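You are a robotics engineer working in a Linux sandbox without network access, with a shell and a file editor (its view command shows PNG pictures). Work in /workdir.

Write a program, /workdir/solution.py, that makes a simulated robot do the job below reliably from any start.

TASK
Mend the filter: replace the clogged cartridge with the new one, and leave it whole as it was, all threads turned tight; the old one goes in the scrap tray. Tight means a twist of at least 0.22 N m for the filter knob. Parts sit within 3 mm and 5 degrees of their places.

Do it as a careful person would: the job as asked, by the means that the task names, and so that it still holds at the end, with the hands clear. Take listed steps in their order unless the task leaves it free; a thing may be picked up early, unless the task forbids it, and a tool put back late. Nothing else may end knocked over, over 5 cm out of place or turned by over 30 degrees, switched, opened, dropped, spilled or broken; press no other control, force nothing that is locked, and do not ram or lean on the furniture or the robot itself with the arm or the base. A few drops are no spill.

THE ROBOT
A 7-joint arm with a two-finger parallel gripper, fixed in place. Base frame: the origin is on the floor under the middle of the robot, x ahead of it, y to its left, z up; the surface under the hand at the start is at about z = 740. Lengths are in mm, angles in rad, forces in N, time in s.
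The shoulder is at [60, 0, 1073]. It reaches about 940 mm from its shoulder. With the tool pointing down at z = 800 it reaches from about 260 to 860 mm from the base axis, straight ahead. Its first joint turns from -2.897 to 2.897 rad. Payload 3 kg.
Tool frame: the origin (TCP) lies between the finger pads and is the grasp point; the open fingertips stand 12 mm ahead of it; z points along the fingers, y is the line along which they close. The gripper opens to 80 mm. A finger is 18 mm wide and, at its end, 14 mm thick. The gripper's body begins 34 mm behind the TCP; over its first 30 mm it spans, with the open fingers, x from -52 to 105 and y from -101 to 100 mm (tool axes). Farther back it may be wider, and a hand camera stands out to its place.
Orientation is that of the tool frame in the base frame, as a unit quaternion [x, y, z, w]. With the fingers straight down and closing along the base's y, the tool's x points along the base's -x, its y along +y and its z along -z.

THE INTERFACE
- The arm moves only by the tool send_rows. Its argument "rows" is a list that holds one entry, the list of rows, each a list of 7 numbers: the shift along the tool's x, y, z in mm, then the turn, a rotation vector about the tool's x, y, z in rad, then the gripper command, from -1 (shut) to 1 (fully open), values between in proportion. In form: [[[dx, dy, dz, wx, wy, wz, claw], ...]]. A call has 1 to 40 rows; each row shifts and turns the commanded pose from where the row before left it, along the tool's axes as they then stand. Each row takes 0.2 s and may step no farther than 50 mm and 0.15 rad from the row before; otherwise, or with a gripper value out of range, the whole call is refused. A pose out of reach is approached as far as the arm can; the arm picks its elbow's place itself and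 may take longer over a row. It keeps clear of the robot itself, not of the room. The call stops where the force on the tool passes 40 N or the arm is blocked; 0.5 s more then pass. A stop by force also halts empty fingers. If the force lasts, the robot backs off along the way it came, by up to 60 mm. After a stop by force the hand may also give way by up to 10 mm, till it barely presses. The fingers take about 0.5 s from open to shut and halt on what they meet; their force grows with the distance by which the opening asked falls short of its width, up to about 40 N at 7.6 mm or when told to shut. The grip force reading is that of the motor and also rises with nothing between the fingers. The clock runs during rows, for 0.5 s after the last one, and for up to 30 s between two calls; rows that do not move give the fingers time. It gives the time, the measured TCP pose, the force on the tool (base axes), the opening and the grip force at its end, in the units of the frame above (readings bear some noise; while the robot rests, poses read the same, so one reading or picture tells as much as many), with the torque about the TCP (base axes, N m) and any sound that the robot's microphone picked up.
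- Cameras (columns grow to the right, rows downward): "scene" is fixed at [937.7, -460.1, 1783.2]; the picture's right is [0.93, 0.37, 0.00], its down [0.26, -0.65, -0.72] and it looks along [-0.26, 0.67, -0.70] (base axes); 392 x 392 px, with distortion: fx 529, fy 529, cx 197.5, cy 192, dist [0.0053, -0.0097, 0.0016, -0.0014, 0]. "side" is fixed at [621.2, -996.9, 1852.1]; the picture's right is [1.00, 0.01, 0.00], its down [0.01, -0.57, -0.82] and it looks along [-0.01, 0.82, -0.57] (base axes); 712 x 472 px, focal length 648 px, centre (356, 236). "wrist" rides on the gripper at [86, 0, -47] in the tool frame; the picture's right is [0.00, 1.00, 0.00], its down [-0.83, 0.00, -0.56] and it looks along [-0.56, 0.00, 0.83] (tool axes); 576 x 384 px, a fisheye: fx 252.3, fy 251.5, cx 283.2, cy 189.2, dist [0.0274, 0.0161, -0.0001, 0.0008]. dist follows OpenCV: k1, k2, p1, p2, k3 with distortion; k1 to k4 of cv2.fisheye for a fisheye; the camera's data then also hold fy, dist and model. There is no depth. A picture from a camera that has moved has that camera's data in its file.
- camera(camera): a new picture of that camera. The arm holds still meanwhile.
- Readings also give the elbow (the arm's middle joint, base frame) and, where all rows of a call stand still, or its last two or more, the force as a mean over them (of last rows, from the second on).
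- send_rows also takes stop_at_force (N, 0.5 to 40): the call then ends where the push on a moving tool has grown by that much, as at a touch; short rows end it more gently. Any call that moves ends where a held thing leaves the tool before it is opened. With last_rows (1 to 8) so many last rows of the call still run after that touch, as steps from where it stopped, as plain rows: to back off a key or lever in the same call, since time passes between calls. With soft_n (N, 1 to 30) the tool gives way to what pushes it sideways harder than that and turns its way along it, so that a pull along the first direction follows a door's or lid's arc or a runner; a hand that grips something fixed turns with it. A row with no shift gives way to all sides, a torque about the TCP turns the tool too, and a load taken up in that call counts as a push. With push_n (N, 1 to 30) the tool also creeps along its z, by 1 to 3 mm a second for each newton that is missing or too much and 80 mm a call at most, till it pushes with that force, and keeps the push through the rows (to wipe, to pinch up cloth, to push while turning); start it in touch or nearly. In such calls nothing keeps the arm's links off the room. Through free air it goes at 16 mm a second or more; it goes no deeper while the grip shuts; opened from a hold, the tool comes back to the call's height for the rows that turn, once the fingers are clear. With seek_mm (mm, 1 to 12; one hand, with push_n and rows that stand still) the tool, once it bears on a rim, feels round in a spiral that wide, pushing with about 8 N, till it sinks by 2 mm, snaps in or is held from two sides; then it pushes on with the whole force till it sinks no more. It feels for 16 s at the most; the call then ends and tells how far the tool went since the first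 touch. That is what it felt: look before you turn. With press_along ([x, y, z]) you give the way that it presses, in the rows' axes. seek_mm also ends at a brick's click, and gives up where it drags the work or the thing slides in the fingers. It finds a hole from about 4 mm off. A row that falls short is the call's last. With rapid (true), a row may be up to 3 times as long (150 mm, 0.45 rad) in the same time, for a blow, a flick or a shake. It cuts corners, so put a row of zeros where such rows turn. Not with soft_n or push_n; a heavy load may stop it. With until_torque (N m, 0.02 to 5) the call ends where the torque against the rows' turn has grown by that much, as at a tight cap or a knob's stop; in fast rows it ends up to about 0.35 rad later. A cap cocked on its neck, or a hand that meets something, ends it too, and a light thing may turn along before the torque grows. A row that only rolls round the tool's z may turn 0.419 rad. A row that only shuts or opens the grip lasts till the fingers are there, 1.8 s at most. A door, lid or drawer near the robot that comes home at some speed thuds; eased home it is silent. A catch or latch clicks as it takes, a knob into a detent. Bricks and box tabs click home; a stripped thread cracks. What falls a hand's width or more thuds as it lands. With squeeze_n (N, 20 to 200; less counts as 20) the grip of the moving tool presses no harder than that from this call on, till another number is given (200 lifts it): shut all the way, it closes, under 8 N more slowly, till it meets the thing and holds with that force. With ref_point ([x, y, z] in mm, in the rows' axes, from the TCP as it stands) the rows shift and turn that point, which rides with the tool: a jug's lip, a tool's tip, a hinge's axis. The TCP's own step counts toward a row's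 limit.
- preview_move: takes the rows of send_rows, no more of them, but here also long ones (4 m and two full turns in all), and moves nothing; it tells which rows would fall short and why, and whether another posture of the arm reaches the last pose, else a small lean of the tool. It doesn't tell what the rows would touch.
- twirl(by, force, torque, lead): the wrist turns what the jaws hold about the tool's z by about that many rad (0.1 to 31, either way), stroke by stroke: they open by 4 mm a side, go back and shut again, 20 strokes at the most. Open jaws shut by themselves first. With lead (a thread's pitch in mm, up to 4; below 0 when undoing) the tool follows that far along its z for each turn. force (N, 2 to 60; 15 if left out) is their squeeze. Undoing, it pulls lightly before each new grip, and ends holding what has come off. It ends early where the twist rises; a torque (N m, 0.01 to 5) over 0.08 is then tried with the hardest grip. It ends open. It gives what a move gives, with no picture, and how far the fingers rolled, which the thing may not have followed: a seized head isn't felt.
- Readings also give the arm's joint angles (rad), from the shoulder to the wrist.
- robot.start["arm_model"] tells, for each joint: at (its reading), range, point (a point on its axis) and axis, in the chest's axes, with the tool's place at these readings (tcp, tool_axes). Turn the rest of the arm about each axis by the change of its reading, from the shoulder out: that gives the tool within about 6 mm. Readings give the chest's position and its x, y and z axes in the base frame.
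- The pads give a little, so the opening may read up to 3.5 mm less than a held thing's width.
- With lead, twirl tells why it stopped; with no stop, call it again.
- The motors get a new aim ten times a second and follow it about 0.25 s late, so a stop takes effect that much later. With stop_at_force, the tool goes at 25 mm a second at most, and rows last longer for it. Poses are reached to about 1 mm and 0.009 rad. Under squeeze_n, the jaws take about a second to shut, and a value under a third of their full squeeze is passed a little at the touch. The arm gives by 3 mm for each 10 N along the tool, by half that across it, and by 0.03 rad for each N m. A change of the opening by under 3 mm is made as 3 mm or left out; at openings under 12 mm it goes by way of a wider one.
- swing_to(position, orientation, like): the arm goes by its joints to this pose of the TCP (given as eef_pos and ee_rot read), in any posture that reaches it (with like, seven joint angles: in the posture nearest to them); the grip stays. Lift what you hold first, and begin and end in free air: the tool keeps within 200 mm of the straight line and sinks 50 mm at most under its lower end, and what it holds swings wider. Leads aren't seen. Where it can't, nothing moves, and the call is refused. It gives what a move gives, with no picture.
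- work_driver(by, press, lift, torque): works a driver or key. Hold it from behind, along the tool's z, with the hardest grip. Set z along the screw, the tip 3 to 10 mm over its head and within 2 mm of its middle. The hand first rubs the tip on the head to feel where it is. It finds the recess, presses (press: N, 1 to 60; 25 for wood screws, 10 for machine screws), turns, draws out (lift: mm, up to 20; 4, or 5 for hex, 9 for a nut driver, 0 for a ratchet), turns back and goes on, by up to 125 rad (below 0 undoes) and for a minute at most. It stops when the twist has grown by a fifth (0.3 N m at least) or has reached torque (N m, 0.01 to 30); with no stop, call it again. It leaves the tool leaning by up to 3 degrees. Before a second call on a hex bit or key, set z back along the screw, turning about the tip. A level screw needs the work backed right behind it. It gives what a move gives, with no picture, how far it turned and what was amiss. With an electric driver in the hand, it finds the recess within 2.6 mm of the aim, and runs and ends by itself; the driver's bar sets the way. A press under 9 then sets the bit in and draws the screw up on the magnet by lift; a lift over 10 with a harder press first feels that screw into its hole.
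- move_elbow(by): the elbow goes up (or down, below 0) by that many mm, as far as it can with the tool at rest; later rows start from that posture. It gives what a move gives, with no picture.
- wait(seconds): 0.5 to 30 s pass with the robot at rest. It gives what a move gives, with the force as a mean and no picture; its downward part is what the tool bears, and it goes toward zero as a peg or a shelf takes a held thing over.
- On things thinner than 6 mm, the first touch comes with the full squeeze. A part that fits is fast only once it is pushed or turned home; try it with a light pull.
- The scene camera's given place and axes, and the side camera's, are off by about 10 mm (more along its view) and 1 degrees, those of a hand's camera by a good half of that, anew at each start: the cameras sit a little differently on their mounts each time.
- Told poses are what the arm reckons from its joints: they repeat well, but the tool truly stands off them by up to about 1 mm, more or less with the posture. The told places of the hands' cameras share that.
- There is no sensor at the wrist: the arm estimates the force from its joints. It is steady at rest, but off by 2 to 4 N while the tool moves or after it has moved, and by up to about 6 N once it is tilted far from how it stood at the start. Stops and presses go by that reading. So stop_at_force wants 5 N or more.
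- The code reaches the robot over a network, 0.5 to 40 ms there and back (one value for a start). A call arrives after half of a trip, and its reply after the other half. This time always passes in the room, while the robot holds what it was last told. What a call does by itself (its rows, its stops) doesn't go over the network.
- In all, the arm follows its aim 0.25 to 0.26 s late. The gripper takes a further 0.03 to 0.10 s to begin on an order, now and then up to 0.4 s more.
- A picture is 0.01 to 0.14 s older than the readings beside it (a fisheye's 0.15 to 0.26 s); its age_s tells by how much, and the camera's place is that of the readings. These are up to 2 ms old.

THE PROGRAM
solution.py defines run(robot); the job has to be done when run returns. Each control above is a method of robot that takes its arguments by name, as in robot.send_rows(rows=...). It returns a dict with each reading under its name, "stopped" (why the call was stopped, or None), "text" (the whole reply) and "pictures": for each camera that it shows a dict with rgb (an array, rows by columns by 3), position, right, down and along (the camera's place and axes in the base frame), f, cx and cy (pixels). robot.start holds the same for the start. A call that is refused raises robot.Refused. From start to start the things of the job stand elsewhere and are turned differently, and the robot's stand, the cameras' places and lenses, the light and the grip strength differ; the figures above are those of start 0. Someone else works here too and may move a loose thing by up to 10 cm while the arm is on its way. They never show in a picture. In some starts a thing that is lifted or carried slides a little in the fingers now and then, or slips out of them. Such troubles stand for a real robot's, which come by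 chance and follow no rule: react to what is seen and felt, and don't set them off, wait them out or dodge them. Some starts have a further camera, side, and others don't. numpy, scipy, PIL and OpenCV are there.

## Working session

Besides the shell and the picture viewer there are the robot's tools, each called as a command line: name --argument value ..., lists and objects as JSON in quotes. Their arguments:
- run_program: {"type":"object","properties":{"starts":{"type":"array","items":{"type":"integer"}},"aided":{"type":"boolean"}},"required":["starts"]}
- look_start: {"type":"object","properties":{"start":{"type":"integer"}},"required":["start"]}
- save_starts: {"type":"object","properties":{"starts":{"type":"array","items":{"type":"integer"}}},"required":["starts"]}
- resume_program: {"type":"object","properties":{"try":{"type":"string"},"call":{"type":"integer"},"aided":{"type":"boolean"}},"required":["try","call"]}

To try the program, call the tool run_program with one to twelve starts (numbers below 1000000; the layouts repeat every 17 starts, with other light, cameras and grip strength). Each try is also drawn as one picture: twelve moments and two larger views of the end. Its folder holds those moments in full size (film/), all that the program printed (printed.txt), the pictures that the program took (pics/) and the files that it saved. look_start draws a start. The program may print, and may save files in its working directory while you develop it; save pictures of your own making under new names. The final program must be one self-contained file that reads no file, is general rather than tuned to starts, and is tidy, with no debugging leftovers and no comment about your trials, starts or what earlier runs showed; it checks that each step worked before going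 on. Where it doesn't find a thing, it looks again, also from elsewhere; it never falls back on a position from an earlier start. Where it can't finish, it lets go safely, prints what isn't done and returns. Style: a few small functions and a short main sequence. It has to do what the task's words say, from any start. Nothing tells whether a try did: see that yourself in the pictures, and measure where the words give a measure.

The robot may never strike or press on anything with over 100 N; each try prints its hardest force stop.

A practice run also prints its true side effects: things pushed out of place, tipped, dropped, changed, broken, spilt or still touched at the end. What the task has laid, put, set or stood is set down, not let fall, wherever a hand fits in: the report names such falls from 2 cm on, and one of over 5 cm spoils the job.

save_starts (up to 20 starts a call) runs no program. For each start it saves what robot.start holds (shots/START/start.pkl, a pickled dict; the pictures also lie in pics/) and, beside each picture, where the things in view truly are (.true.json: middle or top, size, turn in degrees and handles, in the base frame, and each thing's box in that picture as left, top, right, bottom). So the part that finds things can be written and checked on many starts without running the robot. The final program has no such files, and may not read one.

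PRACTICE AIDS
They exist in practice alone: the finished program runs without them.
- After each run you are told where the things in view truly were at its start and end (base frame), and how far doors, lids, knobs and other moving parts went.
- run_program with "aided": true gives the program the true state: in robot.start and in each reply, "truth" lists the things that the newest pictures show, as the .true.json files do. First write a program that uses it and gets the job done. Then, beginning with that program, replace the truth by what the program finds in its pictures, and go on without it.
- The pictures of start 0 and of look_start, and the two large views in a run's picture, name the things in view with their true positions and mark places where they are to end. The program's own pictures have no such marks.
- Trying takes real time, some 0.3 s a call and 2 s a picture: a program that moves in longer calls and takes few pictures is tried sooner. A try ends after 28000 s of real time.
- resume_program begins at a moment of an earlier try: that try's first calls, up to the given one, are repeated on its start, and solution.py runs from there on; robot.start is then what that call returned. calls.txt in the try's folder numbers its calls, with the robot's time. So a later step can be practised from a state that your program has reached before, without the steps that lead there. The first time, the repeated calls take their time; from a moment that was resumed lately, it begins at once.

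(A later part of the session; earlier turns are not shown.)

run_program --starts '[102000,102001,102002,102003,102004,102005,102006,102007,102008,102010,102014,102015]' --aided true

```text
start 102000: the program ran to its end; ended at 930 s after 286 calls; force stops 0; side effects: none; picture: runs/051_start102000/film.png
truly, at the start (base frame, mm): cartridge middle [816.0, 221.0, 789.0], turned -83.0 degrees; clear filter housing middle [704.0, 300.0, 818.0], turned -45.0 degrees; filter knob middle [704.0, 300.0, 883.0], turned -45.0 degrees; clogged cartridge middle [704.0, 300.0, 813.0], turned -45.0 degrees; scrap tray top [509.0, 391.0, 744.0], turned -55.0 degrees
truly, at the end (base frame, mm): cartridge middle [702.0, 301.0, 813.0], turned -39.0 degrees; clear filter housing middle [702.0, 301.0, 818.0], turned -53.0 degrees; filter knob middle [703.0, 300.0, 883.0], turned -43.0 degrees; clogged cartridge middle [512.0, 394.0, 793.0], turned -46.0 degrees; scrap tray top [509.0, 391.0, 744.0], turned -55.0 degrees; scrap tray middle [509.0, 391.0, 752.0], turned -55.0 degrees; filter base middle [710.0, 295.0, 813.0], turned -47.0 degrees; syrup caddy leaflet middle [722.0, 687.0, 873.0], turned 135.0 degrees
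Trying to fit the new cartridge: the new cartridge slipped out of the fingers
Trying to fit the new cartridge: the new cartridge slipped out of the fingers
The filter has its new cartridge and is closed tight; the old one is in the tray.

start 102001: the program ran to its end; ended at 1153 s after 301 calls; force stops 1, the hardest at 40 N; side effects: none; picture: runs/051_start102001/film.png
truly, at the start (base frame, mm): cartridge middle [588.0, 543.0, 789.0], turned 37.0 degrees; clear filter housing middle [385.0, 548.0, 818.0], turned -45.0 degrees; filter knob middle [385.0, 548.0, 883.0], turned -45.0 degrees; clogged cartridge middle [385.0, 548.0, 813.0], turned -45.0 degrees; scrap tray top [144.0, 606.0, 744.0], turned -21.0 degrees; torch canister middle [587.0, 332.0, 775.0], turned -45.0 degrees; torch basket middle [647.0, 265.0, 775.0], turned -45.0 degrees; bamboo stem middle [686.0, 191.0, 785.0], turned -45.0 degrees; filter base middle [393.0, 543.0, 813.0], turned -45.0 degrees; rattan collar middle [735.0, 247.0, 748.0], turned -45.0 degrees
truly, at the end (base frame, mm): cartridge middle [384.0, 548.0, 813.0], turned 20.0 degrees; clear filter housing middle [383.0, 547.0, 818.0], turned -53.0 degrees; filter knob middle [384.0, 547.0, 883.0], turned 9.0 degrees; clogged cartridge middle [142.0, 611.0, 793.0], turned -45.0 degrees; scrap tray top [144.0, 606.0, 744.0], turned -21.0 degrees; scrap tray middle [144.0, 606.0, 752.0], turned -21.0 degrees; filter base middle [391.0, 541.0, 813.0], turned -47.0 degrees
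Trying to fit the new cartridge: the new cartridge slipped out of the fingers
Trying to screw the knob on: the knob did not take the thread
The filter has its new cartridge and is closed tight; the old one is in the tray.

start 102002: the program ran to its end; ended at 862 s after 267 calls; force stops 0; side effects: none; picture: runs/051_start102002/film.png
truly, at the start (base frame, mm): cartridge middle [648.0, -582.0, 789.0], turned 177.0 degrees; clear filter housing middle [610.0, -435.0, 818.0], turned -90.0 degrees; filter knob middle [610.0, -435.0, 883.0], turned -90.0 degrees; clogged cartridge middle [610.0, -435.0, 813.0], turned -90.0 degrees; scrap tray top [508.0, -151.0, 744.0], turned -74.0 degrees; scrap tray middle [508.0, -151.0, 752.0], turned -74.0 degrees
truly, at the end (base frame, mm): cartridge middle [609.0, -435.0, 813.0], turned -164.0 degrees; clear filter housing middle [609.0, -435.0, 818.0], turned -92.0 degrees; filter knob middle [609.0, -435.0, 883.0], turned -85.0 degrees; clogged cartridge middle [514.0, -148.0, 793.0], turned -90.0 degrees; scrap tray top [508.0, -151.0, 744.0], turned -74.0 degrees; scrap tray middle [508.0, -151.0, 752.0], turned -74.0 degrees; filter base middle [610.0, -444.0, 813.0], turned -92.0 degrees; syrup caddy leaflet middle [896.0, -175.0, 873.0], turned 90.0 degrees
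Trying to fit the new cartridge: the new cartridge slipped out of the fingers
Trying to fit the new cartridge: there is no room for the hand with the new cartridge
Trying to fit the new cartridge: there is no room for the hand with the new cartridge
The filter has its new cartridge and is closed tight; the old one is in the tray.

start 102003: the program ran to its end; ended at 887 s after 259 calls; force stops 0; side effects: none; picture: runs/051_start102003/film.png
truly, at the start (base frame, mm): cartridge middle [902.0, 18.0, 789.0], turned -39.0 degrees; clear filter housing middle [774.0, 159.0, 818.0], turned -45.0 degrees; filter knob middle [774.0, 159.0, 883.0], turned -45.0 degrees; clogged cartridge middle [774.0, 159.0, 813.0], turned -45.0 degrees; scrap tray top [586.0, 430.0, 744.0], turned -77.0 degrees
truly, at the end (base frame, mm): cartridge middle [776.0, 159.0, 813.0], turned 160.0 degrees; clear filter housing middle [774.0, 159.0, 818.0], turned -62.0 degrees; filter knob middle [775.0, 159.0, 883.0], turned -50.0 degrees; clogged cartridge middle [589.0, 433.0, 793.0], turned -45.0 degrees; scrap tray top [586.0, 430.0, 744.0], turned -77.0 degrees; scrap tray middle [586.0, 430.0, 752.0], turned -77.0 degrees; syrup caddy leaflet middle [793.0, 545.0, 873.0], turned 135.0 degrees; filter base middle [782.0, 154.0, 813.0], turned -47.0 degrees; syrup pump middle [820.0, 750.0, 819.0], turned 135.0 degrees
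Trying to fit the new cartridge: the new cartridge slipped out of the fingers
The filter has its new cartridge and is closed tight; the old one is in the tray.

start 102004: the program ran to its end; ended at 842 s after 250 calls; force stops 0; side effects: none; picture: runs/051_start102004/film.png
truly, at the start (base frame, mm): cartridge middle [861.0, 262.0, 789.0], turned -105.0 degrees; clear filter housing middle [704.0, 300.0, 818.0], turned -45.0 degrees; filter knob middle [704.0, 300.0, 883.0], turned -45.0 degrees; clogged cartridge middle [704.0, 300.0, 813.0], turned -45.0 degrees; scrap tray top [478.0, 460.0, 744.0], turned -65.0 degrees
truly, at the end (base frame, mm): cartridge middle [703.0, 300.0, 813.0], turned 170.0 degrees; clear filter housing middle [703.0, 300.0, 818.0], turned -48.0 degrees; filter knob middle [702.0, 300.0, 883.0], turned -44.0 degrees; clogged cartridge middle [473.0, 465.0, 793.0], turned -46.0 degrees; scrap tray top [478.0, 460.0, 744.0], turned -65.0 degrees; scrap tray middle [478.0, 460.0, 752.0], turned -65.0 degrees; filter base middle [710.0, 294.0, 813.0], turned -47.0 degrees; syrup caddy leaflet middle [722.0, 687.0, 873.0], turned 135.0 degrees
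Trying to fit the new cartridge: the new cartridge slipped out of the fingers
The filter has its new cartridge and is closed tight; the old one is in the tray.

start 102005: the program ran to its end; ended at 826 s after 239 calls; force stops 0; side effects: none; picture: runs/051_start102005/film.png
truly, at the start (base frame, mm): cartridge middle [817.0, 85.0, 789.0], turned -148.0 degrees; clear filter housing middle [739.0, 265.0, 818.0], turned -45.0 degrees; filter knob middle [739.0, 265.0, 883.0], turned -45.0 degrees; clogged cartridge middle [739.0, 265.0, 813.0], turned -45.0 degrees; scrap tray top [491.0, 385.0, 744.0], turned -29.0 degrees
truly, at the end (base frame, mm): cartridge middle [739.0, 266.0, 813.0], turned 33.0 degrees; clear filter housing middle [739.0, 265.0, 818.0], turned -48.0 degrees; filter knob middle [739.0, 265.0, 883.0], turned -47.0 degrees; clogged cartridge middle [489.0, 391.0, 793.0], turned -45.0 degrees; scrap tray top [491.0, 385.0, 744.0], turned -29.0 degrees; scrap tray middle [491.0, 385.0, 752.0], turned -29.0 degrees; filter base middle [746.0, 260.0, 813.0], turned -47.0 degrees; syrup caddy leaflet middle [758.0, 651.0, 873.0], turned 135.0 degrees
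Trying to fit the new cartridge: the new cartridge slipped out of the fingers
The filter has its new cartridge and is closed tight; the old one is in the tray.

start 102006: the program ran to its end; ended at 870 s after 261 calls; force stops 0; side effects: none; picture: runs/051_start102006/film.png
truly, at the start (base frame, mm): cartridge middle [741.0, 55.0, 789.0], turned 23.0 degrees; clear filter housing middle [774.0, 230.0, 818.0], turned -45.0 degrees; filter knob middle [774.0, 230.0, 883.0], turned -45.0 degrees; clogged cartridge middle [774.0, 230.0, 813.0], turned -45.0 degrees; scrap tray top [596.0, 343.0, 744.0], turned -16.0 degrees
truly, at the end (base frame, mm): cartridge middle [773.0, 228.0, 813.0], turned -130.0 degrees; clear filter housing middle [774.0, 229.0, 818.0], turned -46.0 degrees; filter knob middle [773.0, 229.0, 883.0], turned 140.0 degrees; clogged cartridge middle [593.0, 349.0, 793.0], turned -46.0 degrees; scrap tray top [596.0, 343.0, 744.0], turned -16.0 degrees; scrap tray middle [596.0, 343.0, 752.0], turned -16.0 degrees; filter base middle [781.0, 223.0, 813.0], turned -46.0 degrees; syrup caddy leaflet middle [793.0, 616.0, 873.0], turned 135.0 degrees
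Trying to fit the new cartridge: the new cartridge slipped out of the fingers
The filter has its new cartridge and is closed tight; the old one is in the tray.

start 102007: the program ran to its end; ended at 873 s after 265 calls; force stops 0; side effects: none; picture: runs/051_start102007/film.png
truly, at the start (base frame, mm): cartridge middle [782.0, 172.0, 789.0], turned -85.0 degrees; clear filter housing middle [704.0, 301.0, 818.0], turned -45.0 degrees; filter knob middle [704.0, 301.0, 883.0], turned -45.0 degrees; clogged cartridge middle [704.0, 301.0, 813.0], turned -45.0 degrees; scrap tray top [555.0, 544.0, 744.0], turned -35.0 degrees
truly, at the end (base frame, mm): cartridge middle [704.0, 302.0, 813.0], turned 170.0 degrees; clear filter housing middle [705.0, 302.0, 818.0], turned -122.0 degrees; filter knob middle [704.0, 302.0, 883.0], turned -49.0 degrees; clogged cartridge middle [557.0, 547.0, 793.0], turned -47.0 degrees; scrap tray top [555.0, 544.0, 744.0], turned -35.0 degrees; scrap tray middle [555.0, 544.0, 752.0], turned -35.0 degrees; syrup caddy leaflet middle [722.0, 687.0, 873.0], turned 135.0 degrees; filter base middle [712.0, 296.0, 813.0], turned -48.0 degrees; syrup pump middle [750.0, 891.0, 819.0], turned 135.0 degrees
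Trying to scrap the clogged cartridge: the clogged cartridge slipped out of the fingers
Trying to fit the new cartridge: the new cartridge slipped out of the fingers
The filter has its new cartridge and is closed tight; the old one is in the tray.

start 102008: the program ran to its end; ended at 1031 s after 348 calls; force stops 0; side effects: none; picture: runs/051_start102008/film.png
truly, at the start (base frame, mm): cartridge middle [914.0, 79.0, 789.0], turned -120.0 degrees; clear filter housing middle [810.0, 194.0, 818.0], turned -45.0 degrees; filter knob middle [810.0, 194.0, 883.0], turned -45.0 degrees; clogged cartridge middle [810.0, 194.0, 813.0], turned -45.0 degrees; scrap tray top [653.0, 317.0, 744.0], turned -34.0 degrees
truly, at the end (base frame, mm): cartridge middle [810.0, 193.0, 813.0], turned -109.0 degrees; clear filter housing middle [810.0, 193.0, 818.0], turned -131.0 degrees; filter knob middle [810.0, 194.0, 883.0], turned -60.0 degrees; clogged cartridge middle [657.0, 322.0, 793.0], turned -47.0 degrees; scrap tray top [653.0, 317.0, 744.0], turned -34.0 degrees; scrap tray middle [653.0, 317.0, 752.0], turned -34.0 degrees; filter base middle [817.0, 189.0, 813.0], turned -45.0 degrees; syrup caddy leaflet middle [828.0, 581.0, 873.0], turned 135.0 degrees; filter leaflet middle [1067.0, 338.0, 873.0], turned -45.0 degrees
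Trying to scrap the clogged cartridge: the clogged cartridge slipped out of the fingers
Trying to fit the new cartridge: the new cartridge slipped out of the fingers
Trying to put the housing on: the housing slipped out of the fingers
Trying to put the housing on: the housing does not stay in view
Trying to put the housing on: the housing slipped out of the fingers
The filter has its new cartridge and is closed tight; the old one is in the tray.

start 102010: the program ran to its end; ended at 889 s after 263 calls; force stops 0; side effects: none; picture: runs/051_start102010/film.png
truly, at the start (base frame, mm): cartridge middle [866.0, 98.0, 789.0], turned -3.0 degrees; clear filter housing middle [704.0, 230.0, 818.0], turned -45.0 degrees; filter knob middle [704.0, 230.0, 883.0], turned -45.0 degrees; clogged cartridge middle [704.0, 230.0, 813.0], turned -45.0 degrees; scrap tray top [579.0, 479.0, 744.0], turned -72.0 degrees; scrap tray middle [579.0, 479.0, 752.0], turned -72.0 degrees; filter base middle [711.0, 225.0, 813.0], turned -45.0 degrees
truly, at the end (base frame, mm): cartridge middle [704.0, 229.0, 813.0], turned -19.0 degrees; clear filter housing middle [703.0, 230.0, 818.0], turned -48.0 degrees; filter knob middle [704.0, 230.0, 883.0], turned -139.0 degrees; clogged cartridge middle [582.0, 482.0, 793.0], turned -46.0 degrees; scrap tray top [579.0, 479.0, 744.0], turned -72.0 degrees; scrap tray middle [579.0, 479.0, 752.0], turned -72.0 degrees; syrup caddy leaflet middle [722.0, 616.0, 873.0], turned 135.0 degrees; filter base middle [711.0, 225.0, 813.0], turned -45.0 degrees; syrup pump middle [750.0, 820.0, 819.0], turned 135.0 degrees
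Trying to fit the new cartridge: the new cartridge slipped out of the fingers
Trying to screw the knob on: the knob slipped out of the fingers
The filter has its new cartridge and is closed tight; the old one is in the tray.

start 102014: the program ran to its end; ended at 867 s after 263 calls; force stops 0; side effects: none; picture: runs/051_start102014/film.png
truly, at the start (base frame, mm): cartridge middle [550.0, 683.0, 789.0], turned -31.0 degrees; clear filter housing middle [385.0, 610.0, 818.0], turned 0.0 degrees; filter knob middle [385.0, 610.0, 883.0], turned 0.0 degrees; clogged cartridge middle [385.0, 610.0, 813.0], turned 0.0 degrees; scrap tray top [99.0, 563.0, 744.0], turned -23.0 degrees
truly, at the end (base frame, mm): cartridge middle [386.0, 610.0, 813.0], turned -91.0 degrees; clear filter housing middle [385.0, 610.0, 818.0], turned -4.0 degrees; filter knob middle [386.0, 610.0, 883.0], turned 1.0 degrees; clogged cartridge middle [101.0, 563.0, 793.0], turned 0.0 degrees; scrap tray top [99.0, 563.0, 744.0], turned -23.0 degrees; scrap tray middle [99.0, 563.0, 752.0], turned -23.0 degrees; filter base middle [395.0, 612.0, 813.0], turned -2.0 degrees; syrup caddy leaflet middle [125.0, 896.0, 873.0], turned -180.0 degrees
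Trying to fit the new cartridge: the new cartridge slipped out of the fingers
The filter has its new cartridge and is closed tight; the old one is in the tray.

start 102015: the program ran to its end; ended at 889 s after 273 calls; force stops 0; side effects: none; picture: runs/051_start102015/film.png
truly, at the start (base frame, mm): cartridge middle [870.0, 131.0, 789.0], turned 92.0 degrees; clear filter housing middle [774.0, 230.0, 818.0], turned -45.0 degrees; filter knob middle [774.0, 230.0, 883.0], turned -45.0 degrees; clogged cartridge middle [774.0, 230.0, 813.0], turned -45.0 degrees; scrap tray top [556.0, 360.0, 744.0], turned -51.0 degrees
truly, at the end (base frame, mm): cartridge middle [773.0, 229.0, 813.0], turned 107.0 degrees; clear filter housing middle [772.0, 228.0, 818.0], turned -92.0 degrees; filter knob middle [773.0, 229.0, 883.0], turned -62.0 degrees; clogged cartridge middle [554.0, 365.0, 793.0], turned -46.0 degrees; scrap tray top [556.0, 360.0, 744.0], turned -51.0 degrees; scrap tray middle [556.0, 360.0, 752.0], turned -51.0 degrees; filter base middle [780.0, 223.0, 813.0], turned -51.0 degrees; syrup caddy leaflet middle [793.0, 616.0, 873.0], turned 135.0 degrees
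Trying to fit the new cartridge: the new cartridge slipped out of the fingers
The filter has its new cartridge and is closed tight; the old one is in the tray.
```

```bash
cd /workdir/dev && python sum.py 051 | cut -c1-210 | grep -v "^   tak-"; for d in ../runs/051*; do echo -n "$(basename $d) "; grep -o "N\[[^]]*\] y[^ ]* t[0-9]*" $d/log.txt | tail -1; done
```

```text
051_start102000 real 833 s, cpu 17 twists [0.11, 0.18, 0.08, 0.29, 0.42, 0.55]
  INJECT drop new cartridge 1 at [724.7 248.6 924.7] bottom 93.03785841681315
  PRINT Trying to fit the new cartridge: the new cartridge slipped out of the fingers
   >> grasp . new cartridge Hold(new cartridge [ 4.9  0.  -3.4] tilt -55 turn 0)
   #124 send 40r [-18.2  25.  -97.5] c-1.00  t425.2 [800.1, 115.1, 840.3] F [1.7, -0.5, -1.4] Tz 0.04 gap 20.0 STOP stopped in row 7: the held thing left the tool
  PRINT Trying to fit the new cartridge: the new cartridge slipped out of the fingers
   >> make_room . new cartridge
   >> grasp . new cartridge Hold(new cartridge [48.8  0.  -4.3] tilt -85 turn 10)
051_start102001 real 987 s, cpu 16 twists [0.22, 0.36, 0.55]
  INJECT drop new cartridge 1 at [447.6 589.6 911.7] bottom 79.13992399134804
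  PRINT Trying to fit the new cartridge: the new cartridge slipped out of the fingers
   >> grasp . new cartridge Hold(new cartridge [ 6.  -0.   0.5] tilt -95 turn 10)
   #128 send 7r [-20.4   0.7   2.3] c-1.00 {'stop_at_force': 7} t440.9 [472.9, 248.5, 838.0] F [0.2, 0.3, -1.3] Tz 0.25 gap 42.6 STOP stopped in row 5: the arm was blocked (hand on something outside) the wrist 
   #129 send 7r [-18.4  -1.    4.4] c-1.00 {'stop_at_force': 7} t442.4 [473.7, 248.8, 836.5] F [0.2, 0.1, -0.5] Tz 0.21 gap 42.6 STOP stopped in row 5: the arm was blocked (hand on something outside) the wrist 
   #215 twir {'force': 30, 'by': 14, 'lead': 1.0, 'torque': 0.15} t714.7 [384.2, 547.0, 889.1] F [-1.5, -2.0, -0.4] Tz 0.05 gap 35.7 STOP the force on the tool passed its limit at 40 N (the readings are from af
  PRINT Trying to screw the knob on: the knob did not take the thread
   >> right_knob . knob
051_start102002 real 749 s, cpu 17 twists [0.32, 0.23, 0.27, 0.28, 0.31, 0.19, 0.31, 0.66]
  INJECT drop new cartridge 1 at [ 598.1 -456.1  993. ] bottom 160.04609088888003
  PRINT Trying to fit the new cartridge: the new cartridge slipped out of the fingers
  PRINT Trying to fit the new cartridge: there is no room for the hand with the new cartridge
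   >> make_room . new cartridge
   >> grasp . new cartridge Hold(new cartridge [ 6. -0. -0.] tilt -90 turn 10)
  PRINT Trying to fit the new cartridge: there is no room for the hand with the new cartridge
   >> make_room . new cartridge
051_start102003 real 746 s, cpu 15 twists [0.21, 0.44, 0.24, 0.43, 0.66]
  INJECT drop new cartridge 1 at [780.4  99.7 981.1] bottom 149.1133004494426
  PRINT Trying to fit the new cartridge: the new cartridge slipped out of the fingers
   >> grasp . new cartridge Hold(new cartridge [-49.   0.   0.] tilt 90 turn -90)
   >> grasp . new cartridge Hold(new cartridge [ 5.9 -0.  -1. ] tilt -80 turn 0)
051_start102004 real 775 s, cpu 13 twists [-0.1, 0.07, 0.29, 0.31, 0.39, 0.52]
  INJECT drop new cartridge 1 at [718.8 249.4 959. ] bottom 127.93461824006249
  PRINT Trying to fit the new cartridge: the new cartridge slipped out of the fingers
   >> grasp . new cartridge Hold(new cartridge [48.3 -0.  -8.5] tilt -80 turn 10)
051_start102005 real 793 s, cpu 12 twists [0.05, 0.29, 0.2, 0.32, 0.39, 0.44]
  INJECT drop new cartridge 1 at [725.2 209.8 946.7] bottom 115.30000000000007
  PRINT Trying to fit the new cartridge: the new cartridge slipped out of the fingers
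   >> grasp . new cartridge Hold(new cartridge [48.8  0.  -4.3] tilt -85 turn 10)
051_start102006 real 814 s, cpu 14 twists [0.17, 0.24, 0.22, 0.07, 0.17, 0.33, 0.32, 0.32, 0.35, 0.59]
  INJECT drop new cartridge 1 at [724.1 175.8 903.1] bottom 71.0833449347964
  PRINT Trying to fit the new cartridge: the new cartridge slipped out of the fingers
   >> grasp . new cartridge Hold(new cartridge [ 6.  -0.  -0.5] tilt -85 turn 0)
   seek put-knob   #195 send 4r [0. 0. 0.] c-1.00 {'push_n': 8, 'seek_mm': 5, 'press_along': [-0.00025993241757143104, -0.006318357227120951, 0.9999800051986485]} t598.9 [773.8, 229.1, 893.6] F [7.1, 2.4, 5.8] 
051_start102007 real 783 s, cpu 15 twists [0.38, 0.18, 0.17, 0.2, 0.16, 0.54, 0.43]
   #80 send 40r [ 16.5 155.6  -7.3] c-1.00  t322.5 [704.2, 301.0, 909.6] F [0.1, -0.1, -0.6] Tz 0.01 gap 25.4 STOP stopped in row 4: the held thing left the tool
  PRINT Trying to scrap the clogged cartridge: the clogged cartridge slipped out of the fingers
  INJECT drop new cartridge 1 at [701.9 238.2 947.8] bottom 115.99009172001001
  PRINT Trying to fit the new cartridge: the new cartridge slipped out of the fingers
   >> grasp . new cartridge Hold(new cartridge [ 4.9  0.  -3.4] tilt -55 turn 0)
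051_start102008 real 884 s, cpu 26 twists [0.22, 0.15, 0.36, 0.08, 0.04, 0.34, 0.58]
   #79 send 40r [ 76.5 137.9  -7. ] c-1.00  t321.4 [809.9, 195.0, 912.4] F [-3.4, 1.2, 1.1] Tz 0.01 gap 18.4 STOP stopped in row 5: the held thing left the tool
  PRINT Trying to scrap the clogged cartridge: the clogged cartridge slipped out of the fingers
  INJECT drop new cartridge 1 at [791.9 129.9 903.1] bottom 71.15872313165357
  PRINT Trying to fit the new cartridge: the new cartridge slipped out of the fingers
   >> grasp . new cartridge Hold(new cartridge [ 5.8  0.  -1.6] tilt -75 turn 0)
   #138 send 14r [-38.8   0.5  11.4] c-1.00 {'stop_at_force': 7} t441.5 [799.2, -61.7, 853.9] F [-4.0, 4.8, 1.7] Tz 0.61 gap 43.1 STOP stopped in row 8: the arm was blocked (hand on something outside) the wrist
   #139 send 13r [-35.5   5.8  10.7] c-1.00 {'stop_at_force': 7} t443.4 [802.8, -60.6, 852.0] F [-3.2, 5.4, 0.5] Tz 0.66 gap 43.1 STOP stopped in row 7: the arm was blocked (hand on something outside) the wrist
   #140 send 13r [-33.2   9.5  11.7] c-1.00 {'stop_at_force': 7} t444.9 [802.5, -61.1, 850.8] F [-2.5, 5.2, -0.1] Tz 0.27 gap 43.1 STOP stopped in row 5: the arm was blocked the wrist leant on something, up to 
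   #141 send 12r [-32.1   9.4  10.9] c-1.00 {'stop_at_force': 7} t446.1 [803.3, -61.0, 850.6] F [-2.8, 4.6, -0.2] Tz 0.26 gap 43.1 STOP stopped in row 4: the arm was blocked (hand on something outside) the wris
   #185 send 40r [-188.4   12.6 -160.4] c-1.00  t542.7 [743.6, 173.8, 980.3] F [-2.5, 1.0, -0.5] Tz 0.0 gap 32.0 STOP stopped in row 28: the held thing left the tool hardest press of base, trunk or arm so far: 
  PRINT Trying to put the housing on: the housing slipped out of the fingers
  PRINT Trying to put the housing on: the housing does not stay in view
   >> make_room . housing
   >> grasp . housing Hold(housing [-6.9  0.  -4. ] tilt 60 turn 0)
   #252 send 40r [-176.1  -67.  -161.3] c-1.00  t687.3 [698.2, 157.0, 870.1] F [-2.7, 0.5, 0.6] Tz 0.1 gap 32.2 STOP stopped in row 13: the held thing left the tool hardest press of base, trunk or arm so far: 4
  PRINT Trying to put the housing on: the housing slipped out of the fingers
   >> make_room . housing
051_start102010 real 758 s, cpu 17 twists [0.35, 0.31, 0.56]
  INJECT drop new cartridge 1 at [724.3 156.6 904.3] bottom 72.47523864059747
  PRINT Trying to fit the new cartridge: the new cartridge slipped out of the fingers
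   >> grasp . new cartridge Hold(new cartridge [ 5.6  0.  -2.1] tilt -70 turn 0)
   #181 send 39r [ -97.2   67.5 -161. ] c-1.00  t557.3 [646.0, 123.2, 778.9] F [2.2, -0.3, 0.7] Tz 0.04 gap 10.0 STOP stopped in row 13: the held thing left the tool
  PRINT Trying to screw the knob on: the knob slipped out of the fingers
   >> right_knob . knob
   >> right_knob . knob
051_start102014 real 773 s, cpu 15 twists [0.41, 0.54, 0.2, 0.47, 0.4]
  INJECT drop new cartridge 1 at [432.4 578.1 948.9] bottom 117.37106896895432
  PRINT Trying to fit the new cartridge: the new cartridge slipped out of the fingers
   >> grasp . new cartridge Hold(new cartridge [48.3  0.   8.5] tilt -100 turn 90)
   >> grasp . new cartridge Hold(new cartridge [48.8  0.  -4.3] tilt -85 turn 10)
051_start102015 real 790 s, cpu 15 twists [0.23, 0.13, -0.08, 0.29, 0.47, 0.25, 0.46, 0.52]
  INJECT drop new cartridge 1 at [761.5 161.2 900.9] bottom 68.66284985163077
  PRINT Trying to fit the new cartridge: the new cartridge slipped out of the fingers
   >> grasp . new cartridge Hold(new cartridge [85.7 -0.  -7.5] tilt -85 turn 90)
   >> grasp . new cartridge Hold(new cartridge [48.8 -0.  -4.3] tilt -85 turn 10)
   #143 send 13r [-37.2   0.4  10.3] c-1.00 {'stop_at_force': 7} t461.3 [594.7, 184.7, 793.3] F [-1.1, 0.9, -1.0] Tz -0.16 gap 43.0 STOP stopped in row 12: the arm was blocked (forearm on something outside) the
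   seek put-knob STOP stopped in row 4: it sank and bears again, or is held from two sides the tool went since the first touch: [0.9, 0.9, -0.8] | hardest press of base, trunk or arm so f
051_start102000 N[702.0, 301.0, 813.0] y-39.0 t0
051_start102001 N[384.0, 548.0, 813.0] y20.0 t0
051_start102002 N[609.0, -435.0, 813.0] y-164.0 t0
051_start102003 N[776.0, 159.0, 813.0] y160.0 t0
051_start102004 N[703.0, 300.0, 813.0] y170.0 t0
051_start102005 N[739.0, 266.0, 813.0] y33.0 t0
051_start102006 N[773.0, 228.0, 813.0] y-130.0 t0
051_start102007 N[704.0, 302.0, 813.0] y170.0 t0
051_start102008 N[810.0, 193.0, 813.0] y-109.0 t0
051_start102010 N[704.0, 229.0, 813.0] y-19.0 t0
051_start102014 N[386.0, 610.0, 813.0] y-91.0 t0
051_start102015 N[773.0, 229.0, 813.0] y107.0 t0
```

```bash
cd /workdir/dev && awk '/>> screw_on/{f=1} f' ../runs/051_start102001/log.txt | cut -c1-250 | head -90
```

```text
>> screw_on . knob
>> put_on . knob
  #186 send 9r [172.1  16.1  -0.4] c1.00  t568.7 [285.4, 407.9, 1009.3] F [-0.5, -0.7, -0.4] Tz 0.17 gap 80.1  hardest press of base, trunk or arm so far: 46 N | stops so far: 2
  #187 camera wrist
     TRUE N[386.0, 549.0, 813.0] y23.0 t0 H[385.0, 548.0, 818.0] y-51.0 t0 K[286.0, 407.0, 751.0] y-37.0 t0 O[142.0, 611.0, 793.0] y-45.0 t0 T[144.0, 606.0, 752.0] y-21.0 t0
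   = spot_on_table . knob . -> ([286.32 407.54 762.  ],[0. 0. 1.]) 
   = spot_tray . [149.88 607.02 765.  ] 220 -> rim[152.4 602.  765. ] 
  #188 send 2r [0. 0. 0.] c0.48  t570.2 [285.4, 408.0, 1009.4] F [-0.5, -0.7, -0.5] Tz 0.17 gap 59.1  hardest press of base, trunk or arm so far: 46 N | stops so far: 2
   = choose . knob . -> (Pose([286.3 407.5 756. ] yaw-az 0 tilt 0),Hold(knob [-0.  0. -6.] tilt 0 turn 0)) 
  #189 send 40r [ -0.6  -0.9 197.4] c0.48 {'stop_at_force': 7} t579.2 [285.8, 406.9, 813.2] F [-0.6, 0.0, 0.4] Tz 0.42 gap 59.1  hardest press of base, trunk or arm so far: 46 N | stops so far: 2
  #190 send 4r [-0.8 -0.1  1.2] c0.48  t580.5 [286.0, 407.6, 811.5] F [-0.3, -0.3, -0.3] Tz 0.38 gap 59.1  hardest press of base, trunk or arm so far: 46 N | stops so far: 2
  #191 camera wrist
     TRUE N[386.0, 549.0, 813.0] y23.0 t0 H[385.0, 548.0, 818.0] y-51.0 t0 K[286.0, 407.0, 751.0] y-37.0 t0 O[142.0, 611.0, 793.0] y-45.0 t0 T[144.0, 606.0, 752.0] y-21.0 t0
   = spot_on_table . knob . -> ([286.15 407.12 762.  ],[0. 0. 1.]) 
  #192 send 4r [ 0.4 -0.3 20.5] c0.48  t582.0 [285.2, 407.3, 791.0] F [-0.2, -0.5, -0.1] Tz 0.34 gap 59.1  hardest press of base, trunk or arm so far: 46 N | stops so far: 2
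  #193 send 4r [-0.3 -0.9  0. ] c0.48  t583.4 [286.6, 407.5, 791.0] F [-0.4, -0.6, 0.2] Tz 0.29 gap 59.1  hardest press of base, trunk or arm so far: 46 N | stops so far: 2
  #194 send 12r [ 0.6  0.2 35. ] c0.48 {'stop_at_force': 7} t586.3 [286.8, 407.3, 756.1] F [-0.5, -0.4, 0.2] Tz 0.21 gap 59.1  hardest press of base, trunk or arm so far: 46 N | stops so far: 2
>> grasp . knob
  #195 send 2r [0. 0. 0.] c-1.00 {'squeeze_n': 30} t587.4 [286.7, 407.3, 756.2] F [-0.4, -0.3, 0.1] Tz 0.21 gap 36.9  hardest press of base, trunk or arm so far: 46 N | stops so far: 2
>> put_on_rod .
   = choose . knob . -> (Pose([385.1 548.2 894.2] yaw-az 31 tilt -0)) 
   = way bow 43: 39 39 39 39 39 39 39 52 113 127 139 159 173 173 177 177 177 177 177
  #196 send 37r [-144.7  -53.5 -162. ] c-1.00  t595.5 [385.2, 546.6, 917.8] F [-0.7, 1.5, -0.9] Tz 0.22 gap 36.9  hardest press of base, trunk or arm so far: 46 N | stops so far: 2
  #197 camera wrist
     TRUE N[386.0, 549.0, 813.0] y23.0 t0 H[385.0, 548.0, 818.0] y-51.0 t0 K[385.0, 546.0, 913.0] y-8.0 t0 O[142.0, 611.0, 793.0] y-45.0 t0 T[144.0, 606.0, 752.0] y-21.0 t0
   = check_hold . . -> None offset [ 0.47  0.   -5.8 ] tilt -0.4
   = find_filter . . -> None [384.85 547.69 872.  ]
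  #198 send 4r [-1.5  0.3  0.6] c-1.00  t597.0 [385.4, 548.5, 916.8] F [-0.5, 0.6, -0.5] Tz 0.31 gap 36.9  hardest press of base, trunk or arm so far: 46 N | stops so far: 2
  #199 send 4r [ 0.4  0.6 -0.4] c-1.00  t598.3 [385.0, 547.7, 917.5] F [-0.8, 1.0, -0.4] Tz 0.26 gap 36.9  hardest press of base, trunk or arm so far: 46 N | stops so far: 2
  #200 send 4r [-0.4  0.1  0.3] c-1.00  t599.6 [384.0, 548.4, 916.7] F [-0.6, -0.1, -1.0] Tz 0.29 gap 36.9  hardest press of base, trunk or arm so far: 46 N | stops so far: 2
  #201 send 10r [ 0.  -0.7 28.5] c-1.00 {'stop_at_force': 7} t602.3 [385.1, 548.1, 894.1] F [-0.6, 0.1, 0.5] Tz 0.4 gap 36.9 STOP stopped in row 10: touch hardest press of base, trunk or arm so far: 46 N | stops so far: 2
  #202 send 2r [0. 0. 0.] c0.48  t603.4 [385.1, 548.1, 894.0] F [-0.4, -0.3, 0.2] Tz 0.38 gap 58.8  hardest press of base, trunk or arm so far: 46 N | stops so far: 2
  #203 send 5r [  0.1   0.  -45. ] c0.48  t605.0 [385.0, 548.3, 938.6] F [-0.2, -0.3, -1.1] Tz 0.06 gap 58.8  hardest press of base, trunk or arm so far: 46 N | stops so far: 2
  #204 send 6r [  0.2   0.  -69.4] c0.48  t606.7 [385.5, 548.2, 1007.9] F [0.1, -0.1, 0.2] Tz 0.15 gap 58.8  hardest press of base, trunk or arm so far: 46 N | stops so far: 2
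  #205 send 9r [ 0.6  0.3 -0.1] c0.48  t609.1 [385.4, 547.6, 1008.5] F [0.1, -0.7, -1.2] Tz 0.12 gap 58.8  hardest press of base, trunk or arm so far: 46 N | stops so far: 2
  #206 camera wrist
     TRUE N[386.0, 549.0, 813.0] y23.0 t0 H[385.0, 548.0, 818.0] y-51.0 t0 K[385.0, 548.0, 889.0] y-8.0 t0 O[142.0, 611.0, 793.0] y-45.0 t0 T[144.0, 606.0, 752.0] y-21.0 t0
   = spot_on_rod . knob . -> ([384.9  548.05 900.  ],[0. 0. 1.]) 
   = spot_tray . [152.4  601.99 765.  ] 220 -> rim[149.9 607.1 765. ] 
>> screw_down .
  #207 send 2r [0. 0. 0.] c0.48  t610.2 [385.4, 547.6, 1008.5] F [0.1, -0.8, -1.2] Tz 0.12 gap 58.8  hardest press of base, trunk or arm so far: 46 N | stops so far: 2
   = choose . knob . -> (Pose([384.9 548.1 894. ] yaw-az 0 tilt 0),Hold(knob [-0.  0. -6.] tilt 0 turn 0)) 
  #208 send 12r [-0.2  0.6 58.5] c0.48 {'stop_at_force': 7} t613.1 [383.8, 548.4, 949.1] F [-0.5, -0.7, 0.9] Tz 0.33 gap 58.8  hardest press of base, trunk or arm so far: 46 N | stops so far: 2
  #209 send 4r [-0.3 -1.1 -0.9] c0.48  t614.5 [384.7, 548.0, 950.0] F [-0.3, -0.3, 0.8] Tz 0.2 gap 58.8  hardest press of base, trunk or arm so far: 46 N | stops so far: 2
  #210 camera wrist
     TRUE N[386.0, 549.0, 813.0] y23.0 t0 H[385.0, 548.0, 818.0] y-51.0 t0 K[385.0, 548.0, 889.0] y-8.0 t0 O[142.0, 611.0, 793.0] y-45.0 t0 T[144.0, 606.0, 752.0] y-21.0 t0
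   = spot_on_rod . knob . -> ([384.81 547.71 900.  ],[0. 0. 1.]) 
  #211 send 4r [ 0.2 -0.3 21. ] c0.48  t615.9 [385.4, 547.5, 929.8] F [-0.1, -0.6, 0.1] Tz 0.17 gap 58.8  hardest press of base, trunk or arm so far: 46 N | stops so far: 2
  #212 send 4r [0.1 0.6 0.8] c0.48  t617.3 [384.7, 548.3, 928.7] F [-0.1, -0.9, 0.7] Tz 0.21 gap 58.8  hardest press of base, trunk or arm so far: 46 N | stops so far: 2
  #213 send 12r [ 0.4 -0.4 34.7] c0.48 {'stop_at_force': 7} t620.2 [384.9, 548.3, 893.7] F [-1.9, -0.7, -0.6] Tz 0.38 gap 58.8  hardest press of base, trunk or arm so far: 46 N | stops so far: 2
  #214 twir {'force': 30, 'by': 14, 'lead': 1.0, 'torque': 0.15} t671.3 [385.4, 547.8, 891.4] F [0.0, -0.6, -1.1] Tz 0.26 gap 55.8  hardest press of base, trunk or arm so far: 46 N | stops so far: 2 | fingers rolled: 13.998 | strokes: 6
  #215 twir {'force': 30, 'by': 14, 'lead': 1.0, 'torque': 0.15} t714.7 [384.2, 547.0, 889.1] F [-1.5, -2.0, -0.4] Tz 0.05 gap 35.7 STOP the force on the tool passed its limit at 40 N (the readings are from after the stop) hardest press of base, trun
>> unscrew .
  #216 send 2r [0. 0. 0.] c0.48  t715.7 [384.6, 547.0, 889.1] F [0.5, -0.4, -1.7] Tz 0.07 gap 59.1  hardest press of base, trunk or arm so far: 46 N | stops so far: 3, the hardest at 40 N
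   = choose . knob . -> (Pose([384.8 547.7 894. ] yaw-az 0 tilt 0),Hold(knob [-0.  0. -6.] tilt 0 turn 0)) 
  #217 send 7r [   2.3    1.  -118.9] c0.48  t717.6 [384.8, 546.5, 1007.9] F [0.2, 0.2, -0.5] Tz 0.11 gap 59.1  hardest press of base, trunk or arm so far: 46 N | stops so far: 3, the hardest at 40 N
  #218 send 12r [-1.2  0.1 -0.1] c0.48  t720.6 [384.8, 547.6, 1007.8] F [0.0, 0.6, -0.8] Tz 0.03 gap 59.1  hardest press of base, trunk or arm so far: 46 N | stops so far: 3, the hardest at 40 N
  #219 send 12r [ 0.  -0.  57.8] c0.48 {'stop_at_force': 7} t723.5 [384.7, 547.7, 950.5] F [-0.1, -1.5, -0.8] Tz 0.32 gap 59.1  hardest press of base, trunk or arm so far: 46 N | stops so far: 3, the hardest at 40 N
  #220 send 4r [-0.1 -0.1  0.5] c0.48  t724.9 [384.8, 547.8, 950.5] F [-0.3, -1.3, -0.9] Tz 0.23 gap 59.1  hardest press of base, trunk or arm so far: 46 N | stops so far: 3, the hardest at 40 N
  #221 camera wrist
     TRUE N[385.0, 548.0, 813.0] y21.0 t0 H[384.0, 547.0, 818.0] y-52.0 t0 K[384.0, 547.0, 885.0] y35.0 t0 O[142.0, 611.0, 793.0] y-45.0 t0 T[144.0, 606.0, 752.0] y-21.0 t0
   = spot_on_rod . knob . -> ([384.24 546.92 900.  ],[0. 0. 1.]) 
  #222 send 4r [ 0.9  0.  21.5] c0.48  t726.3 [384.3, 546.8, 928.0] F [0.6, -0.6, -0.7] Tz 0.08 gap 59.1  hardest press of base, trunk or arm so far: 46 N | stops so far: 3, the hardest at 40 N
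  #223 send 4r [-0.1  0.1 -1. ] c0.48  t727.6 [384.4, 546.9, 929.1] F [-0.1, 0.0, -0.6] Tz 0.0 gap 59.1  hardest press of base, trunk or arm so far: 46 N | stops so far: 3, the hardest at 40 N
  #224 send 12r [-0.1  0.1 35.1] c0.48 {'stop_at_force': 7} t730.6 [384.7, 546.9, 894.5] F [-0.3, -0.2, 0.6] Tz 0.3 gap 59.1  hardest press of base, trunk or arm so far: 46 N | stops so far: 3, the hardest at 40 N
  #225 twir {'force': 30, 'by': -25, 'lead': -1.0} t794.4 [383.9, 546.6, 898.4] F [0.3, -0.1, -1.2] Tz -0.14 gap 56.7  hardest press of base, trunk or arm so far: 46 N | stops so far: 3, the hardest at 40 N | fingers rolled: -15.708 | strokes: 6
  #226 twir {'force': 30, 'by': -25, 'lead': -1.0} t837.8 [384.2, 547.4, 905.1] F [-0.5, 0.1, -0.7] Tz -0.13 gap 36.6 STOP it has come off its thread and is still held hardest press of base, trunk or arm so far: 46 N | stops so far: 3, the hardest at
>> grasp . knob
  #227 send 2r [0. 0. 0.] c-1.00 {'squeeze_n': 30} t838.7 [384.3, 547.4, 905.0] F [-0.6, 0.1, -0.7] Tz -0.13 gap 36.6  hardest press of base, trunk or arm so far: 46 N | stops so far: 3, the hardest at 40 N
PRINT Trying to screw the knob on: the knob did not take the thread
>> free_hand .
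>> park .
   = free_spot . knob -> [401.61 375.58 740.  ] 
   = choose . knob . -> (Pose([401.6 375.6 755.9] yaw-az 190 tilt -0)) 
   = way bow -86: 177 177 177 177 177 163 163 116 116 116 116 116 110 110 110 110 96 96 96 96 96 77 77 77 77 39 39 39 39
  #228 send 40r [-140.4   82.   125.3] c-1.00  t847.4 [383.2, 383.2, 778.6] F [-1.0, -0.7, -1.0] Tz 0.11 gap 36.6  hardest press of base, trunk or arm so far: 46 N | stops so far: 3, the hardest at 40 N
  #229 send 6r [ 3.4 19.4  0. ] c-1.00  t849.2 [401.2, 375.1, 779.1] F [-1.3, -0.5, -1.0] Tz 0.07 gap 36.6  hardest press of base, trunk or arm so far: 46 N | stops so far: 3, the hardest at 40 N
  #230 camera wrist
     TRUE N[385.0, 548.0, 813.0] y22.0 t0 H[384.0, 547.0, 818.0] y-52.0 t0 K[401.0, 375.0, 769.0] y31.0 t1 O[142.0, 611.0, 793.0] y-45.0 t0 T[144.0, 606.0, 752.0] y-21.0 t0
   = check_hold . . -> None offset [-0.01 -0.   -6.1 ] tilt -0.3
>> stand . [401.61 375.58 740.  ]
  #231 send 4r [0.7 0.1 0. ] c-1.00  t850.6 [401.8, 375.8, 779.3] F [-1.0, -0.6, -1.4] Tz 0.05 gap 36.6  hardest press of base, trunk or arm so far: 46 N | stops so far: 3, the hardest at 40 N
  #232 send 13r [-0.4  0.1 38.4] c-1.00 {'stop_at_force': 7} t852.7 [401.5, 376.1, 761.8] F [-1.0, -0.9, -0.1] Tz 0.21 gap 36.6 STOP stopped in row 8: touch hardest press of base, trunk or arm so far: 46 N | stops so far: 3, the hardest at 40 N
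  #233 send 7r [-0.4  0.4 20.9] c-1.00 {'stop_at_force': 7} t853.8 [401.7, 376.6, 761.7] F [-1.2, -0.2, 0.1] Tz 0.14 gap 36.6 STOP stopped in row 3: touch hardest press of base, trunk or arm so far: 46 N | stops so far: 3, the hardest at 40 N
  #234 send 2r [0. 0. 0.] c0.48  t854.9 [401.7, 376.5, 761.7] F [-1.4, -0.4, -0.2] Tz 0.15 gap 58.8  hardest press of base, trunk or arm so far: 46 N | stops so far: 3, the hardest at 40 N
  #235 send 5r [  0.3  -0.  -45. ] c0.48  t856.4 [401.6, 375.6, 806.7] F [0.2, 0.1, -0.3] Tz -0.04 gap 58.8  hardest press of base, trunk or arm so far: 46 N | stops so far: 3, the hardest at 40 N
  #236 send 10r [   1.4   -0.1 -201.3] c0.48  t859.0 [401.6, 375.2, 1008.3] F [-0.5, -0.4, -0.5] Tz 0.15 gap 58.8  hardest press of base, trunk or arm so far: 46 N | stops so far: 3, the hardest at 40 N
>> screw_on . knob
>> put_on . knob
  #237 send 37r [-0.4 -0.7  0.3] c0.48  t866.9 [401.6, 375.8, 1008.1] F [0.4, -0.5, -0.2] Tz 0.17 gap 58.8  hardest press of base, trunk or arm so far: 46 N | stops so far: 3, the hardest at 40 N
```

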